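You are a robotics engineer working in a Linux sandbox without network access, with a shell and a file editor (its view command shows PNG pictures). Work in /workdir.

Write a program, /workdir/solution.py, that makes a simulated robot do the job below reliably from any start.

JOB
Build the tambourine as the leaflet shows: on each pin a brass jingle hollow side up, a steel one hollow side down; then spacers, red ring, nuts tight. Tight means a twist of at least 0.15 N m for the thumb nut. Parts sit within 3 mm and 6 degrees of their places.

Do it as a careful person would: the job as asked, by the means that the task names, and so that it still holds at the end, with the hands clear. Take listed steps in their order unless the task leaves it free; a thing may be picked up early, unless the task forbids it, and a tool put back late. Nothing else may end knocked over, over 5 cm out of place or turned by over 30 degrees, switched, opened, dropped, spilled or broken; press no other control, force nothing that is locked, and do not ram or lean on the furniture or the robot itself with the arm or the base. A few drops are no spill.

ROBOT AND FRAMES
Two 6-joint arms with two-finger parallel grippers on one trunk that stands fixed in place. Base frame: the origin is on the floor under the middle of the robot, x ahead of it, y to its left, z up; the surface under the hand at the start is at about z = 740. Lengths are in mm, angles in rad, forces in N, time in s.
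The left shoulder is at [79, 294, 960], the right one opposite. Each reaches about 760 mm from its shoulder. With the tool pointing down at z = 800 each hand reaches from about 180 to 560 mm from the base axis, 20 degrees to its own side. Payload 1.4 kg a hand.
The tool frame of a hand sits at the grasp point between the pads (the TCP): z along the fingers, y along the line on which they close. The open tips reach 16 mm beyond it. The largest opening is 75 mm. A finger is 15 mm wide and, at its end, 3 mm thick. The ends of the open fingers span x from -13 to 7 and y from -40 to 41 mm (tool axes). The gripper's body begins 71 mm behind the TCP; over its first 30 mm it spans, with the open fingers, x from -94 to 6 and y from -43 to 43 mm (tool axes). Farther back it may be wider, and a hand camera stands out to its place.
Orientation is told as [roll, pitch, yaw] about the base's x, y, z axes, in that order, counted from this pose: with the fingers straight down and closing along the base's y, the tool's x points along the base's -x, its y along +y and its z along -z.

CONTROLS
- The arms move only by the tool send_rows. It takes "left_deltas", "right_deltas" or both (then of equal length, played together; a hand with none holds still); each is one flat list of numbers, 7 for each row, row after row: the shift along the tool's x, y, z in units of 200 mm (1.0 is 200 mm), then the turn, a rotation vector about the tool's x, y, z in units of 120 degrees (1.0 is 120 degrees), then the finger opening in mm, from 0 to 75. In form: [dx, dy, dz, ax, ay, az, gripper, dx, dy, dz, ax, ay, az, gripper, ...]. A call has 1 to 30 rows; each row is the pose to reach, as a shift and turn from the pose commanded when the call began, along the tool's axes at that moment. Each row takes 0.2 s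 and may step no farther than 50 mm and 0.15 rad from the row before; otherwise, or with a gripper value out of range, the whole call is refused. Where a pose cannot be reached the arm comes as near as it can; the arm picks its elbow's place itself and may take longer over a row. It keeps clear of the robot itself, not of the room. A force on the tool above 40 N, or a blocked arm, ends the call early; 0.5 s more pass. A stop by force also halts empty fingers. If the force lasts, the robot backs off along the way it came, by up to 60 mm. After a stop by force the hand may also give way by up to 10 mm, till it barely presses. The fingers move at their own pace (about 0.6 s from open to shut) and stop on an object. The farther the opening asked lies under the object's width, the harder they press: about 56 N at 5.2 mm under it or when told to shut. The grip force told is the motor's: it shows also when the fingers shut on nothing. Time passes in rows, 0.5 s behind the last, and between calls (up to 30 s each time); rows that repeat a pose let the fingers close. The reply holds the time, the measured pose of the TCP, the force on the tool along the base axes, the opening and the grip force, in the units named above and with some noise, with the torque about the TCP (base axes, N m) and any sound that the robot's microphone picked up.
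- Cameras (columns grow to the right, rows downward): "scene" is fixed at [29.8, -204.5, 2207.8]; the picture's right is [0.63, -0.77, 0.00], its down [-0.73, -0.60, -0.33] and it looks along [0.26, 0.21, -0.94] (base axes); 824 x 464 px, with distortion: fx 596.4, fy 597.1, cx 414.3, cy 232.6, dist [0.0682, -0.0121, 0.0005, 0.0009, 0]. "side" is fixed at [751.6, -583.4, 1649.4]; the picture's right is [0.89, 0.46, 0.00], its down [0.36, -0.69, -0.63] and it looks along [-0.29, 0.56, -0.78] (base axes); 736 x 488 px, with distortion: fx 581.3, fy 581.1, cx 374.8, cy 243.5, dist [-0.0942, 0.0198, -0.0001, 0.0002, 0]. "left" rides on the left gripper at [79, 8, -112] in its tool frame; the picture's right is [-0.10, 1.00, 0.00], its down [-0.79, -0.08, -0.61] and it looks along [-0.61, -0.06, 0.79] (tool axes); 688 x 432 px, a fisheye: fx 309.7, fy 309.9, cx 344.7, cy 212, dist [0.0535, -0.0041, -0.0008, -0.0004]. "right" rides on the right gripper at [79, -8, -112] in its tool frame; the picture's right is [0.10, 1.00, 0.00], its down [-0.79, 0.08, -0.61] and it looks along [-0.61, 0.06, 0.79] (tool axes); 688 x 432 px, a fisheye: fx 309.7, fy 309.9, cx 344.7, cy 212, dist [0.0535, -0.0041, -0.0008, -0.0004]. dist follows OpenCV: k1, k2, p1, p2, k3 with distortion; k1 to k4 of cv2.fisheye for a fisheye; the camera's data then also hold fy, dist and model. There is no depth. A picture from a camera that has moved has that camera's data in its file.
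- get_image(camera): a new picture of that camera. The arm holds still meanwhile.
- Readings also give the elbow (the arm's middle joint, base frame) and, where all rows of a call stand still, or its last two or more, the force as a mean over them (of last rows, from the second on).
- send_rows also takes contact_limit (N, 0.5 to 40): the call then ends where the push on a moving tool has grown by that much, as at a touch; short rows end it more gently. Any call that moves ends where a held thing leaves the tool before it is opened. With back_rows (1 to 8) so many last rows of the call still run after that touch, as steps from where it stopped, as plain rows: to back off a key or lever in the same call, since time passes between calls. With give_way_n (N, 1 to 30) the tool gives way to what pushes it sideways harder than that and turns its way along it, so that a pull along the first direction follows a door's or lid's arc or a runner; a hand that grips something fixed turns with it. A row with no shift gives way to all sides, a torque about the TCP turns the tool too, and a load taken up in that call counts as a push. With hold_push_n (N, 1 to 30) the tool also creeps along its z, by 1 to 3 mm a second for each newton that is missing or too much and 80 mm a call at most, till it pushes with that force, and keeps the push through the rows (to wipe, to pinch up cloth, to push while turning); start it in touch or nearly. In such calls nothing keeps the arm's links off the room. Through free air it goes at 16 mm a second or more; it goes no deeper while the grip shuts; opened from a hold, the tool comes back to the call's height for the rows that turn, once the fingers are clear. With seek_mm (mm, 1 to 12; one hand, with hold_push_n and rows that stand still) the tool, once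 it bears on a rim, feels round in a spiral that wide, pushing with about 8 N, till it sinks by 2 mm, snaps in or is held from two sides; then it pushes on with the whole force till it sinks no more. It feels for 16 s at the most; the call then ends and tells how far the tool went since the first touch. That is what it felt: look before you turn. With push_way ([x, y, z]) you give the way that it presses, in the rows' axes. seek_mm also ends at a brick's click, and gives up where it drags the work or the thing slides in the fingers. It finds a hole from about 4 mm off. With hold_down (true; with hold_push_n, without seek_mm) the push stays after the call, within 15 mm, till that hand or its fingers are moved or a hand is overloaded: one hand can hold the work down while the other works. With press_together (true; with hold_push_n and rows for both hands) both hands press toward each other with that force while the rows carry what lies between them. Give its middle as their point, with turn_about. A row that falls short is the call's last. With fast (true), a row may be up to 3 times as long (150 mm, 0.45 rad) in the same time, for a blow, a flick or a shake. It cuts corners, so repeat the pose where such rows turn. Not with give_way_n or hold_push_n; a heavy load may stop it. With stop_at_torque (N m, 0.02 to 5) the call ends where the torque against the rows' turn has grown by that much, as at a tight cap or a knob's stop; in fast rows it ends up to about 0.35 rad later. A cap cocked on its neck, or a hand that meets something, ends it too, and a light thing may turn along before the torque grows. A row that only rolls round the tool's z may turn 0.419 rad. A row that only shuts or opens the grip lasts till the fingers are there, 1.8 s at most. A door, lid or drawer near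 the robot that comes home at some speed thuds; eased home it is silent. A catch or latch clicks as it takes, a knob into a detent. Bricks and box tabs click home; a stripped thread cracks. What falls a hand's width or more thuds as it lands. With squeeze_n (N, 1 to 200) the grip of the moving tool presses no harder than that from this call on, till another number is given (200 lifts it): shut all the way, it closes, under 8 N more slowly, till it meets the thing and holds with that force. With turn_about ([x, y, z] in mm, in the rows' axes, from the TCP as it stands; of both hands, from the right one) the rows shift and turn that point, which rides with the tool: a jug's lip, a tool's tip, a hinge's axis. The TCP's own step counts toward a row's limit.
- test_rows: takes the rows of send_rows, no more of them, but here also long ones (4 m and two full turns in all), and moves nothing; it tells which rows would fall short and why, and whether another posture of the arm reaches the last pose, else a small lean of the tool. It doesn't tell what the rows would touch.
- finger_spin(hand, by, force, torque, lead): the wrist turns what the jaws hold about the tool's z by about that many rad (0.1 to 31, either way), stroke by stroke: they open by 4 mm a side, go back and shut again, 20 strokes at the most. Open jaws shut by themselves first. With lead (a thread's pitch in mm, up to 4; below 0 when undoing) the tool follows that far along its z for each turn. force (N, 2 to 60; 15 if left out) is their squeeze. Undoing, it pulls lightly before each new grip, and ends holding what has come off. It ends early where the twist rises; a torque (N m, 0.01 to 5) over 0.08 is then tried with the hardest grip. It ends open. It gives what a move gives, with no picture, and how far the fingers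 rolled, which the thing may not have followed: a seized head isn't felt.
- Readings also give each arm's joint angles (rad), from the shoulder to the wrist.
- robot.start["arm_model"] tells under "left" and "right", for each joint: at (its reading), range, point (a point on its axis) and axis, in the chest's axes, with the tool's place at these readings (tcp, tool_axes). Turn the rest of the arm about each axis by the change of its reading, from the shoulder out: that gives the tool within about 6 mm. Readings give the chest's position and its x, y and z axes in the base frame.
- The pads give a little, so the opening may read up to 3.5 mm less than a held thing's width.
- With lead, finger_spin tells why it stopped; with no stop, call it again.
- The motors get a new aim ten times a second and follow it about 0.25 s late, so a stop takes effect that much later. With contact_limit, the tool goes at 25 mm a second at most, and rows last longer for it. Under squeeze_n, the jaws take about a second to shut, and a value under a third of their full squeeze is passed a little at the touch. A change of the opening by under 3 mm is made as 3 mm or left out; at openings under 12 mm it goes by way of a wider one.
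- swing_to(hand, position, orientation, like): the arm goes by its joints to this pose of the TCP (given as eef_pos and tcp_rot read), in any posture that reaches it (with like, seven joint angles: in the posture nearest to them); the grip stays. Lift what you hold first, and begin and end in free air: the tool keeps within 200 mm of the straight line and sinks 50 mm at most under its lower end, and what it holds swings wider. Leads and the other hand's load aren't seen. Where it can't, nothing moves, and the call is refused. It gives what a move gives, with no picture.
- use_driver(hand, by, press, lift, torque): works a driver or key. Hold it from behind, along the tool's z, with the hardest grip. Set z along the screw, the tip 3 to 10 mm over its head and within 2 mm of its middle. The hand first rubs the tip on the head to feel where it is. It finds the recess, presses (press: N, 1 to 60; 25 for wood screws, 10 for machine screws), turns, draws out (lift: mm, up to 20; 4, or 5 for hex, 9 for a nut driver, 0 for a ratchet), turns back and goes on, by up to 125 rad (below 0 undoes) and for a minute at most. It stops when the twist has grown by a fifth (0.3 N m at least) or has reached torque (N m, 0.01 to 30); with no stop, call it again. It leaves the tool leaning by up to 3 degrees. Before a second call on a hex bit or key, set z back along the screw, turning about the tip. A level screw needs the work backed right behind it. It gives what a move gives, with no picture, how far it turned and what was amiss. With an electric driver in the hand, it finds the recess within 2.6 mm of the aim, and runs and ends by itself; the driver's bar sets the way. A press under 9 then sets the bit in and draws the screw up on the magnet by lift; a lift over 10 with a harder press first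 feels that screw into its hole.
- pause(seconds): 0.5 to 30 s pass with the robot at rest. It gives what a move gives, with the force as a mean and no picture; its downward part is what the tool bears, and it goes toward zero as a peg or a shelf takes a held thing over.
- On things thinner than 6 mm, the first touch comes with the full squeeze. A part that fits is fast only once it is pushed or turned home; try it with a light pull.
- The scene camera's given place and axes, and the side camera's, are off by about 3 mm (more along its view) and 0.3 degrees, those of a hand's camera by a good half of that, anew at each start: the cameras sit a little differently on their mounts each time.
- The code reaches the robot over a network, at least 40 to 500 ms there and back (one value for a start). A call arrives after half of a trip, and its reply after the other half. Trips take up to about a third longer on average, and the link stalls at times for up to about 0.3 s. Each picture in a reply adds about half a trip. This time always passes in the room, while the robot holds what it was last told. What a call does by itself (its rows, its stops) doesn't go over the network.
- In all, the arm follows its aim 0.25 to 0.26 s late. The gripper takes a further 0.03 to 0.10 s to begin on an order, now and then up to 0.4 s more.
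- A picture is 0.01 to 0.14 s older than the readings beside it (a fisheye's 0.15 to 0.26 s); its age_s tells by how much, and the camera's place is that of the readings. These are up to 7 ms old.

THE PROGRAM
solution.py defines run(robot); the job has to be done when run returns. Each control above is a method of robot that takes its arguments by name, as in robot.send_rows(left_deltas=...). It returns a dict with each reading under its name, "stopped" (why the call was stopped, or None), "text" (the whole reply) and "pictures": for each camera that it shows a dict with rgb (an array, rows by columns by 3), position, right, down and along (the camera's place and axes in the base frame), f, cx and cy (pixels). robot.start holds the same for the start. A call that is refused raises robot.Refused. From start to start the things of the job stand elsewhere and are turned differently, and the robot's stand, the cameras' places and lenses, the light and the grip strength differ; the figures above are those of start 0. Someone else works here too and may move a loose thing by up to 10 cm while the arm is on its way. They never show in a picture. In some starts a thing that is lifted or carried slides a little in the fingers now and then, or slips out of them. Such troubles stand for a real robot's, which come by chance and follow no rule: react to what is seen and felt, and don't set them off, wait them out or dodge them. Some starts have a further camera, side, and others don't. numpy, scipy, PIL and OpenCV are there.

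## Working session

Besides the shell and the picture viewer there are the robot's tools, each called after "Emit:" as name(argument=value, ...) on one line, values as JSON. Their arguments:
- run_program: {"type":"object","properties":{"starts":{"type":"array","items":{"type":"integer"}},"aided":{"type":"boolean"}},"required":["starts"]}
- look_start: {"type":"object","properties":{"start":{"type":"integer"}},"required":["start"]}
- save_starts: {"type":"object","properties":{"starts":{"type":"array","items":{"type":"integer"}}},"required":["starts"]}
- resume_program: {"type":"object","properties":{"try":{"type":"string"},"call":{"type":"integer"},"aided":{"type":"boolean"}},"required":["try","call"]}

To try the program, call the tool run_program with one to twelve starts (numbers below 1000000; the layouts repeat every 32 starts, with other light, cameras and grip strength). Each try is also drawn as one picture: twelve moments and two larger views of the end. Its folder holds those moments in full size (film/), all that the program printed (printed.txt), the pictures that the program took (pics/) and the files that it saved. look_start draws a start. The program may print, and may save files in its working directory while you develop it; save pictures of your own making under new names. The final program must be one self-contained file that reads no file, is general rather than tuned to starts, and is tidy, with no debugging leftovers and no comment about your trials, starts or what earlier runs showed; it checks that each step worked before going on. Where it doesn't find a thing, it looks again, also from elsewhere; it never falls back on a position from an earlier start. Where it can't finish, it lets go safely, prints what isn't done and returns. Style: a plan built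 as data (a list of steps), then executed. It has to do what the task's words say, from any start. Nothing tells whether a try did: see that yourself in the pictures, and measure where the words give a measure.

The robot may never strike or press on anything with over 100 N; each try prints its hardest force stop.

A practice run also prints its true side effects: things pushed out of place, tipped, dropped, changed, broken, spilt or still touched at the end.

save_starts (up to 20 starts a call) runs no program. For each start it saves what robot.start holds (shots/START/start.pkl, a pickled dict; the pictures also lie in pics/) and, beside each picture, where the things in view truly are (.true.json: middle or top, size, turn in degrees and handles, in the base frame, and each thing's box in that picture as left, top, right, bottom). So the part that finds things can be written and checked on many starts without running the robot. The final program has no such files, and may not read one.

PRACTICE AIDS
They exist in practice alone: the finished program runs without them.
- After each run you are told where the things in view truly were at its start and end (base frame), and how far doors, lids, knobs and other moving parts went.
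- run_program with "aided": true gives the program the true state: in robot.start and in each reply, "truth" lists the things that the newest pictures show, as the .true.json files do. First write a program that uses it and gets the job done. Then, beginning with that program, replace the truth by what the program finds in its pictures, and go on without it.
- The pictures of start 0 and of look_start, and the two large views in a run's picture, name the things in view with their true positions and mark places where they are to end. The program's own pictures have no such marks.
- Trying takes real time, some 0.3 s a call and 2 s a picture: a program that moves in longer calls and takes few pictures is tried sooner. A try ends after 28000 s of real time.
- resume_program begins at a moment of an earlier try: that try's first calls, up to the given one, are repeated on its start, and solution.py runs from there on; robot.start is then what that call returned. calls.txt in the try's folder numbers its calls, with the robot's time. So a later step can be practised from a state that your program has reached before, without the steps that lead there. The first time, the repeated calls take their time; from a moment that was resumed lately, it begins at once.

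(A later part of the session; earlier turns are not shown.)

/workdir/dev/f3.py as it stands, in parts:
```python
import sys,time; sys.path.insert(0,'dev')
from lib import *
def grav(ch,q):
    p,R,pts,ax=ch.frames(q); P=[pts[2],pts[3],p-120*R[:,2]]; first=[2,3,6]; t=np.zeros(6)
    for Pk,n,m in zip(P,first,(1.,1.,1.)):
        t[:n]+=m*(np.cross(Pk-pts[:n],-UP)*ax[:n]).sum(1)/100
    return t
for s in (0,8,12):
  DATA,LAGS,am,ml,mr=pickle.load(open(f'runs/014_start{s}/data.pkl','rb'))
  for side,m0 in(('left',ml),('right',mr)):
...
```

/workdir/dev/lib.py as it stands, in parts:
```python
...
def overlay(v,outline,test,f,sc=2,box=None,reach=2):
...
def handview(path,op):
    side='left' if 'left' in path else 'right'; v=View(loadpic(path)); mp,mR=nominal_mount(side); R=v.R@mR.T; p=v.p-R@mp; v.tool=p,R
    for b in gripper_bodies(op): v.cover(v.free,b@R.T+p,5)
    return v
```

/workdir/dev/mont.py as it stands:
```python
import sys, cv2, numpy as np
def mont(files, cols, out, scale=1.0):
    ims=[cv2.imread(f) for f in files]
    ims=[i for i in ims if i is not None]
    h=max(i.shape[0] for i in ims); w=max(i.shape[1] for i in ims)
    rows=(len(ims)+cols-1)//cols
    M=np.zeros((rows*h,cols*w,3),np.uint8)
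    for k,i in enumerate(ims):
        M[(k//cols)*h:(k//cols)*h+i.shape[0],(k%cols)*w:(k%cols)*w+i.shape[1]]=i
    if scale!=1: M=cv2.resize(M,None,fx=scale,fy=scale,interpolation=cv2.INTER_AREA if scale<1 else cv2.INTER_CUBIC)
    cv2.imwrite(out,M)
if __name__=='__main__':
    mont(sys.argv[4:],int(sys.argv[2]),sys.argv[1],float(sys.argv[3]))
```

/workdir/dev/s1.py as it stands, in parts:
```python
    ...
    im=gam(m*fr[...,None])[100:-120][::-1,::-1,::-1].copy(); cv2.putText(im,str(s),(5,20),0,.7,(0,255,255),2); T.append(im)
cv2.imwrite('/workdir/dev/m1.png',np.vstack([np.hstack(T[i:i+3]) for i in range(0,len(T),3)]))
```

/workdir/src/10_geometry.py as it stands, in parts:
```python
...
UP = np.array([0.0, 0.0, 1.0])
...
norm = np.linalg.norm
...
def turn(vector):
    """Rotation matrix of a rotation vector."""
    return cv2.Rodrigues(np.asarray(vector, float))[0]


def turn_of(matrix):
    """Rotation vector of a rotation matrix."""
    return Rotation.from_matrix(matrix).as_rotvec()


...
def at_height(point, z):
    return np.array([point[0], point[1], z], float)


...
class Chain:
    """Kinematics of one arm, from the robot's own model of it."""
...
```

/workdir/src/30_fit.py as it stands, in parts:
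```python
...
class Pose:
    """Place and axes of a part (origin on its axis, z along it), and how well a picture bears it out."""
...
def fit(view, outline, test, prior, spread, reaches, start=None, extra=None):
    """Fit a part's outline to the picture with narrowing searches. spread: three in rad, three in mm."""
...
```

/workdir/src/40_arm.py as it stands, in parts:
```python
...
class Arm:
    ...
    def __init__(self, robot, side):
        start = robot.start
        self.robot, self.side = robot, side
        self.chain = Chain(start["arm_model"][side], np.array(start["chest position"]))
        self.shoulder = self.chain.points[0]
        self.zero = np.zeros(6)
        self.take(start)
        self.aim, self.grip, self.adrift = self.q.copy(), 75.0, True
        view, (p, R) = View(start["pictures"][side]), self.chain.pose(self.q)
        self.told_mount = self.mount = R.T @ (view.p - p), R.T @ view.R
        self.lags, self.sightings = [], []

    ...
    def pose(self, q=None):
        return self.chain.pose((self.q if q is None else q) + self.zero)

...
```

```bash
cd /workdir; cat > dev/f4.py <<'E'
import sys,time; sys.path.insert(0,'dev')
from lib import *
exec(open('dev/f3.py').read().split('for s in (0,8,12)')[0].split('from lib import *')[1])
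FL=np.array([0,1.2,2,12,10,0])*1e-3; IM=[]
for s in (0,8,12):
  DATA,LAGS,am,ml,mr=pickle.load(open(f'runs/014_start{s}/data.pkl','rb'))
  for side,m0 in(('left',ml),('right',mr)):
    ch=Chain(am[side],np.array([0,0,960.])); S=[]; files={tuple(json.load(open(f))['position']):f.replace('.json','.png') for f in glob.glob(f'runs/014_start{s}/pics/*_{side}.json')}
    for name,q,e,ax,(t,R,sh,n,w),way,T,told in DATA[side]:
        if name!='b': continue
        fn=min(files.items(),key=lambda kv:norm(kv[0]-told[0]))[1]; v=handview(fn,75 if side=='right' else 50); v.p,v.R=e,ax; TT=T or TT
        S.append([q,v,Pose(t,R,sh,n,w),grav(ch,q)])
    y0=np.median([x[2].yaw for x in S]); sp=np.r_[[.03]*6,[1.2]*3,[.003]*3,.5,.5,.05,FL*.4+1e-9]
    for rnd in range(3):
        slack=np.diag([0.001,0.001,0.003,0.6,0.6,0.3])**2; W=[np.linalg.cholesky(np.linalg.inv(np.linalg.inv(x[2].weight+1e-4*np.eye(6))+slack)).T for x in S]
        def pred(x):
            v=x*sp; t0=at_height(TT['centre'],740)+[v[12],v[13],0]; R0=turn(UP*(y0+v[14])); out=[]
            for (q,vw,f,g) in S:
                p,R=ch.pose(q+v[:6]+(FL+v[15:21])*g); into=vw.R@(R@turn(v[9:12])@m0[1]).T; out.append(Pose(vw.p+into@(t0-p-R@(m0[0]+v[6:9])),into@R0))
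            return out
        def raw(x): return np.array([np.r_[turn_of(a.R@b[2].R.T),a.t-b[2].t] for a,b in zip(pred(x),S)])
        so=least_squares(lambda x:np.r_[x,np.concatenate([w@r for w,r in zip(W,raw(x))])],np.zeros(len(sp)),loss='soft_l1',f_scale=2); r=raw(so.x)*[1e3,1e3,1e3,1,1,1]; v=so.x*sp
        if rnd!=1: print(s,side,len(S),'cost',round(so.cost),'rms',np.sqrt((r**2).mean(0)).round(1),'mean',r.mean(0).round(1),'mount',v[6:9].round(1),'zero',(v[:6]*1e3).round(),'share',round(np.mean([x[2].share for x in S]),2))
        if rnd==2: 
            k=np.argmax(norm(r[:,:2],axis=1)); a=pred(so.x)[k]; im=overlay(S[k][1],ring_outline,black_on_mat,a,2,reach=3); IM.append(im[:560,200:1200]); break
        for x,a in zip(S,pred(so.x)): x[2]=fit(x[1],ring_outline,black_on_mat,a,[.02,.02,.02,5,5,5],(4,2,2),extra=post_marks)
cv2.imwrite('dev/m1.png',np.vstack([np.hstack(IM[i:i+2]) for i in (0,2,4)]))
E
python dev/f4.py
```

```text
0 left 13 cost 59 rms [17.   8.5 12.4  0.9  1.   0.5] mean [ 1.5 -2.3  1.3 -0.2 -0.  -0. ] mount [ 0.7  2.3 -1.3] zero [ 26. -34.  15. -40.  36.   6.] share 0.81
0 left 13 cost 50 rms [5.  4.8 5.8 0.6 0.7 0.5] mean [ 0.5 -2.1  0.9 -0.1 -0.  -0. ] mount [ 0.7  2.3 -1.3] zero [ 26. -33.  14. -41.  35.   6.] share 0.81
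0 right 14 cost 119 rms [ 7.7 11.  10.9  0.9  1.1  0.8] mean [-0.7 -2.1 -1.  -0.1 -0.3  0.1] mount [-0.1  0.4  1.2] zero [ 15. -39.  29. -52.  19.  70.] share 0.84
0 right 14 cost 101 rms [7.9 6.9 7.9 0.8 0.9 0.8] mean [-1.9 -4.   0.2 -0.3 -0.1  0.1] mount [-0.3  0.3  0.7] zero [ 15. -34.  27. -51.  20.  67.] share 0.85
8 left 14 cost 49 rms [5.1 3.9 4.5 0.5 0.9 0.5] mean [ 1.   0.1  0.2  0.1 -0.1  0. ] mount [ 2.1  0.5 -0.5] zero [-17.  -6.  -7.  18.  -7.  31.] share 0.89
8 left 14 cost 48 rms [3.8 3.6 3.3 0.5 0.8 0.5] mean [ 1.  -0.7  0.8  0.1 -0.1  0. ] mount [ 2.1  0.5 -0.5] zero [-17.  -7.  -7.  18.  -8.  32.] share 0.89
8 right 14 cost 117 rms [7.9 7.3 8.6 0.8 1.2 0.8] mean [-4.2 -2.9 -1.6  0.   0.2  0.1] mount [3.1 1.2 3.5] zero [-28.  -1.  -1.  19. -21. -26.] share 0.9
8 right 14 cost 99 rms [6.  4.7 4.1 0.8 1.1 0.8] mean [-4.3 -2.6 -0.7  0.1  0.2  0. ] mount [3.3 0.7 3.3] zero [-26.   2.  -0.  17. -19. -20.] share 0.9
12 left 14 cost 82 rms [ 6.  22.1  9.2  1.2  1.2  0.7] mean [ 0.7 -6.7  3.9 -0.1 -0.3  0. ] mount [ 1.1 -0.5  1.2] zero [-12.   4. -17.  28.  21. -19.] share 0.91
12 left 14 cost 79 rms [4.3 3.4 6.1 0.8 1.2 0.7] mean [ 1.9 -1.2  2.6  0.1 -0.3  0.1] mount [ 1.1 -0.4  1.1] zero [-11.   4. -17.  28.  21. -19.] share 0.91
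12 right 14 cost 95 rms [4.1 4.7 3.8 0.6 1.  0.7] mean [-1.4 -2.7 -0.5  0.   0.2 -0.1] mount [-0.2  0.2  0.8] zero [-24.  13. -12.  26.   4. -58.] share 0.92
12 right 14 cost 92 rms [3.6 4.  3.5 0.6 1.1 0.7] mean [-1.4 -2.4 -0.4  0.1  0.2 -0. ] mount [-0.2  0.2  0.8] zero [-24.  13. -12.  26.   4. -59.] share 0.92
```

View /workdir/dev/m1.png

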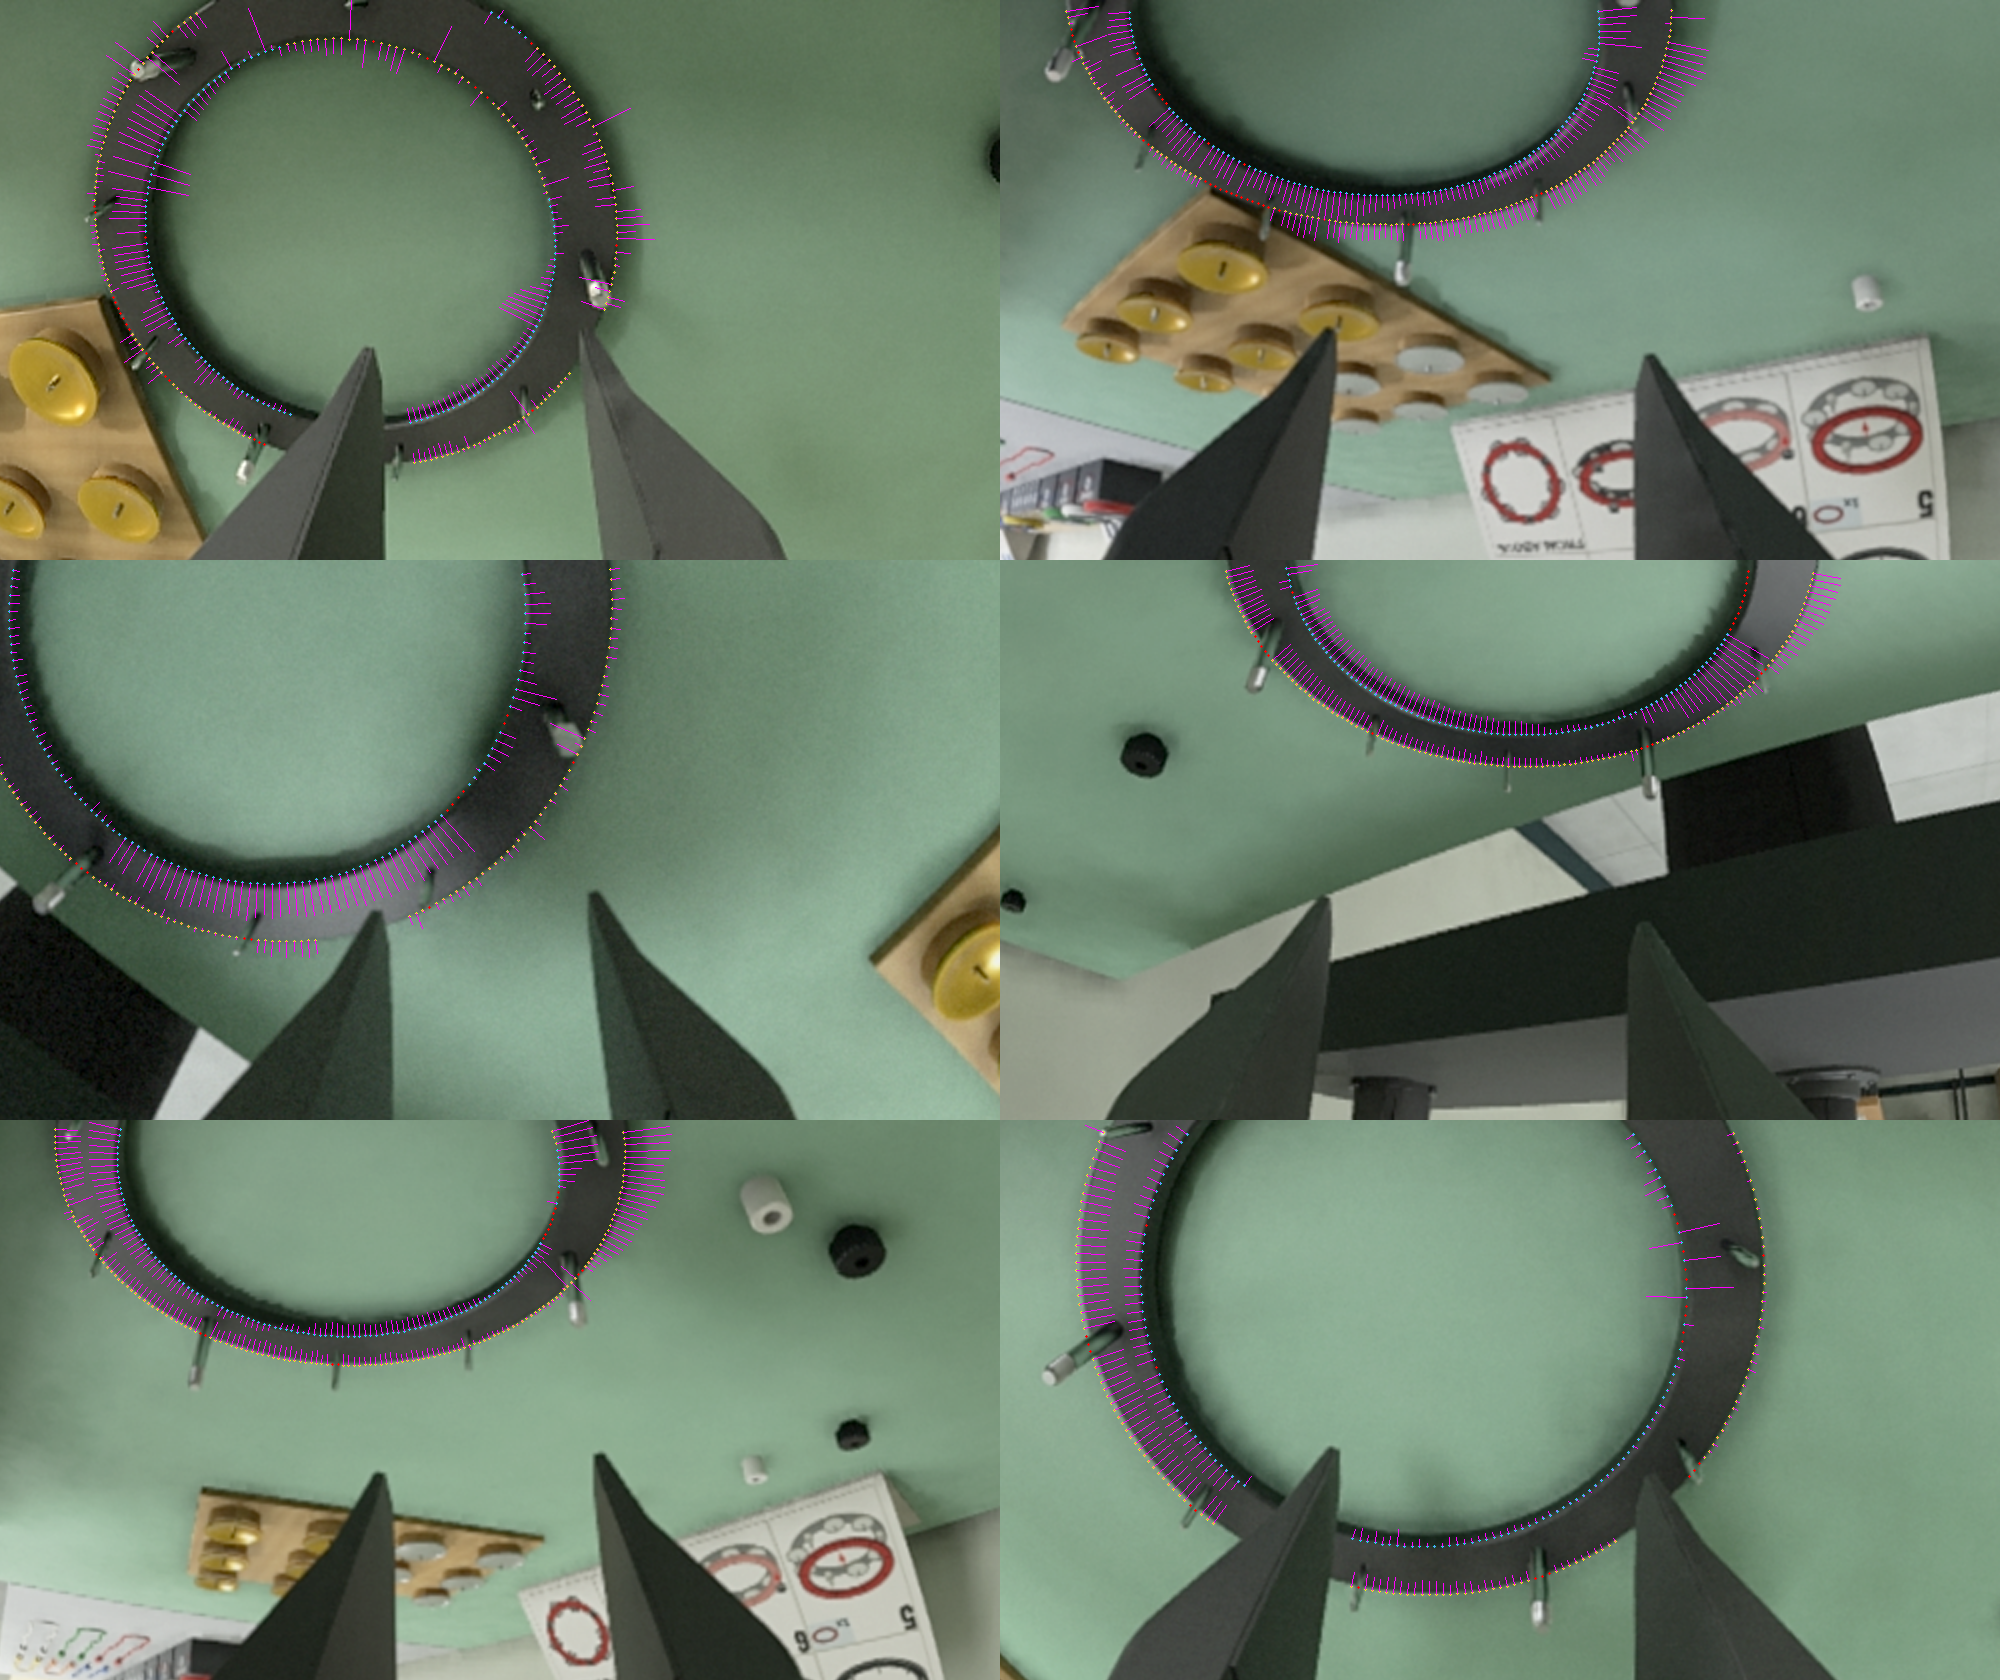

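```bash
cd /workdir; cat > dev/f5.py <<'E'
import sys,re; sys.path.insert(0,'dev')
from lib import *
for s in (0,8,12):
  DATA,LAGS,am,ml,mr=pickle.load(open(f'runs/014_start{s}/data.pkl','rb')); txt=open(f'runs/014_start{s}/log.txt').read()
  for side in('left','right'):
    E=np.array([[float(x) for x in re.findall(r'-?\d+\.?\d*',l)] for l in txt.split('\n') if l.startswith('  approach '+side)])
    print(s,side,'median abs q',np.median(np.abs(E[:,:6]),0).round(1),'xyz',np.median(np.abs(E[:,6:]),0).round(1),'p90',np.percentile(np.abs(E[:,6:]),90,axis=0).round(1))
    L=[l for l in LAGS if l[0]==side]; ch=Chain(am[side],np.array([0,0,960.]))
    W=np.array([l[2] for l in L]); G=np.array([l[3] for l in L])*1e3
    print('    +',[f'{np.median(G[W[:,j]>0,j]):.0f}~{np.std(G[W[:,j]>0,j]):.0f}' if (W[:,j]>0).any() else '' for j in range(6)],'-',[f'{np.median(G[W[:,j]<0,j]):.0f}~{np.std(G[W[:,j]<0,j]):.0f}' if (W[:,j]<0).any() else '' for j in range(6)])
    for e,l in zip(E,L):
        if norm(e[6:])>12: p,R=ch.pose(l[1]); print('   BAD',l[1],p.round(),'cam',(p+R@[89,0,-104]).round(),'back',(p+R@[-94,0,-80]).round(),e[6:])
E
python dev/f5.py; python dev/mont.py dev/m1.png 2 1 runs/014_start12/pics/000_side.png runs/014_start8/pics/000_scene.png $(ls runs/014_start8/pics/*scene.png | tail -1) $(ls runs/014_start8/pics/*left.png | tail -6 | head -1)
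```

```text
0 left median abs q [0.8 2.9 3.7 3.2 1.4 1.8] xyz [0.8 0.8 0.6] p90 [2.3 1.5 2.5]
    + ['10~1', '18~6', '11~5', '7~8', '16~2', '12~3'] - ['-8~1', '', '-11~6', '-11~6', '-15~2', '-11~2']
0 right median abs q [1.  2.4 5.5 3.2 2.2 2.4] xyz [0.5 1.  1. ] p90 [1.  2.1 2.4]
    + ['8~1', '19~4', '9~6', '', '12~2', '12~2'] - ['-7~1', '', '', '-12~4', '-13~2', '-9~3']
8 left median abs q [1.5 2.7 5.  3.2 1.9 1.7] xyz [1.1 1.1 1.2] p90 [2.5 1.6 2. ]
    + ['9~2', '20~4', '9~5', '13~0', '11~2', '9~3'] - ['-9~2', '', '-31~3', '-13~6', '-12~4', '-10~3']
8 right median abs q [1.4 3.1 2.4 2.2 2.2 1.6] xyz [0.5 0.7 0.9] p90 [1.1 1.1 2.9]
    + ['10~2', '21~4', '13~4', '', '16~2', '14~2'] - ['-9~1', '-32~0', '', '-12~4', '-15~2', '-12~2']
12 left median abs q [1.1 3.  2.4 3.4 1.3 1.8] xyz [0.9 0.9 1. ] p90 [3.  2.7 4.8]
    + ['8~1', '23~5', '9~8', '13~0', '9~1', '8~5'] - ['-8~2', '-34~0', '-15~0', '-13~9', '-11~2', '-10~3']
   BAD [0.61 1.1  0.62 1.33 1.58 0.66] [451.  -5. 862.] cam [354.  -4. 959.] back [538.   4. 950.] [ -6.05   2.56 -10.38]
12 right median abs q [ 6.3 15.6  5.8  5.6 14.1 10.9] xyz [0.5 1.6 6.9] p90 [ 1.4  3.1 12.7]
    + ['4~6', '4~18', '10~14', '', '1~12', '16~5'] - ['-12~3', '-29~0', '-21~0', '-6~22', '-34~7', '1~14']
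   BAD [ 1.17  0.6   1.74  0.77  1.57 -1.02] [239.  27. 811.] cam [290. -48. 914.] back [183. 101. 893.] [ 0.21  1.3  20.53]
   BAD [1.04 1.29 0.44 1.37 1.56 0.23] [297. 130. 812.] cam [234.  62. 913.] back [361. 196. 895.] [ -1.63  -2.55 -13.42]
```

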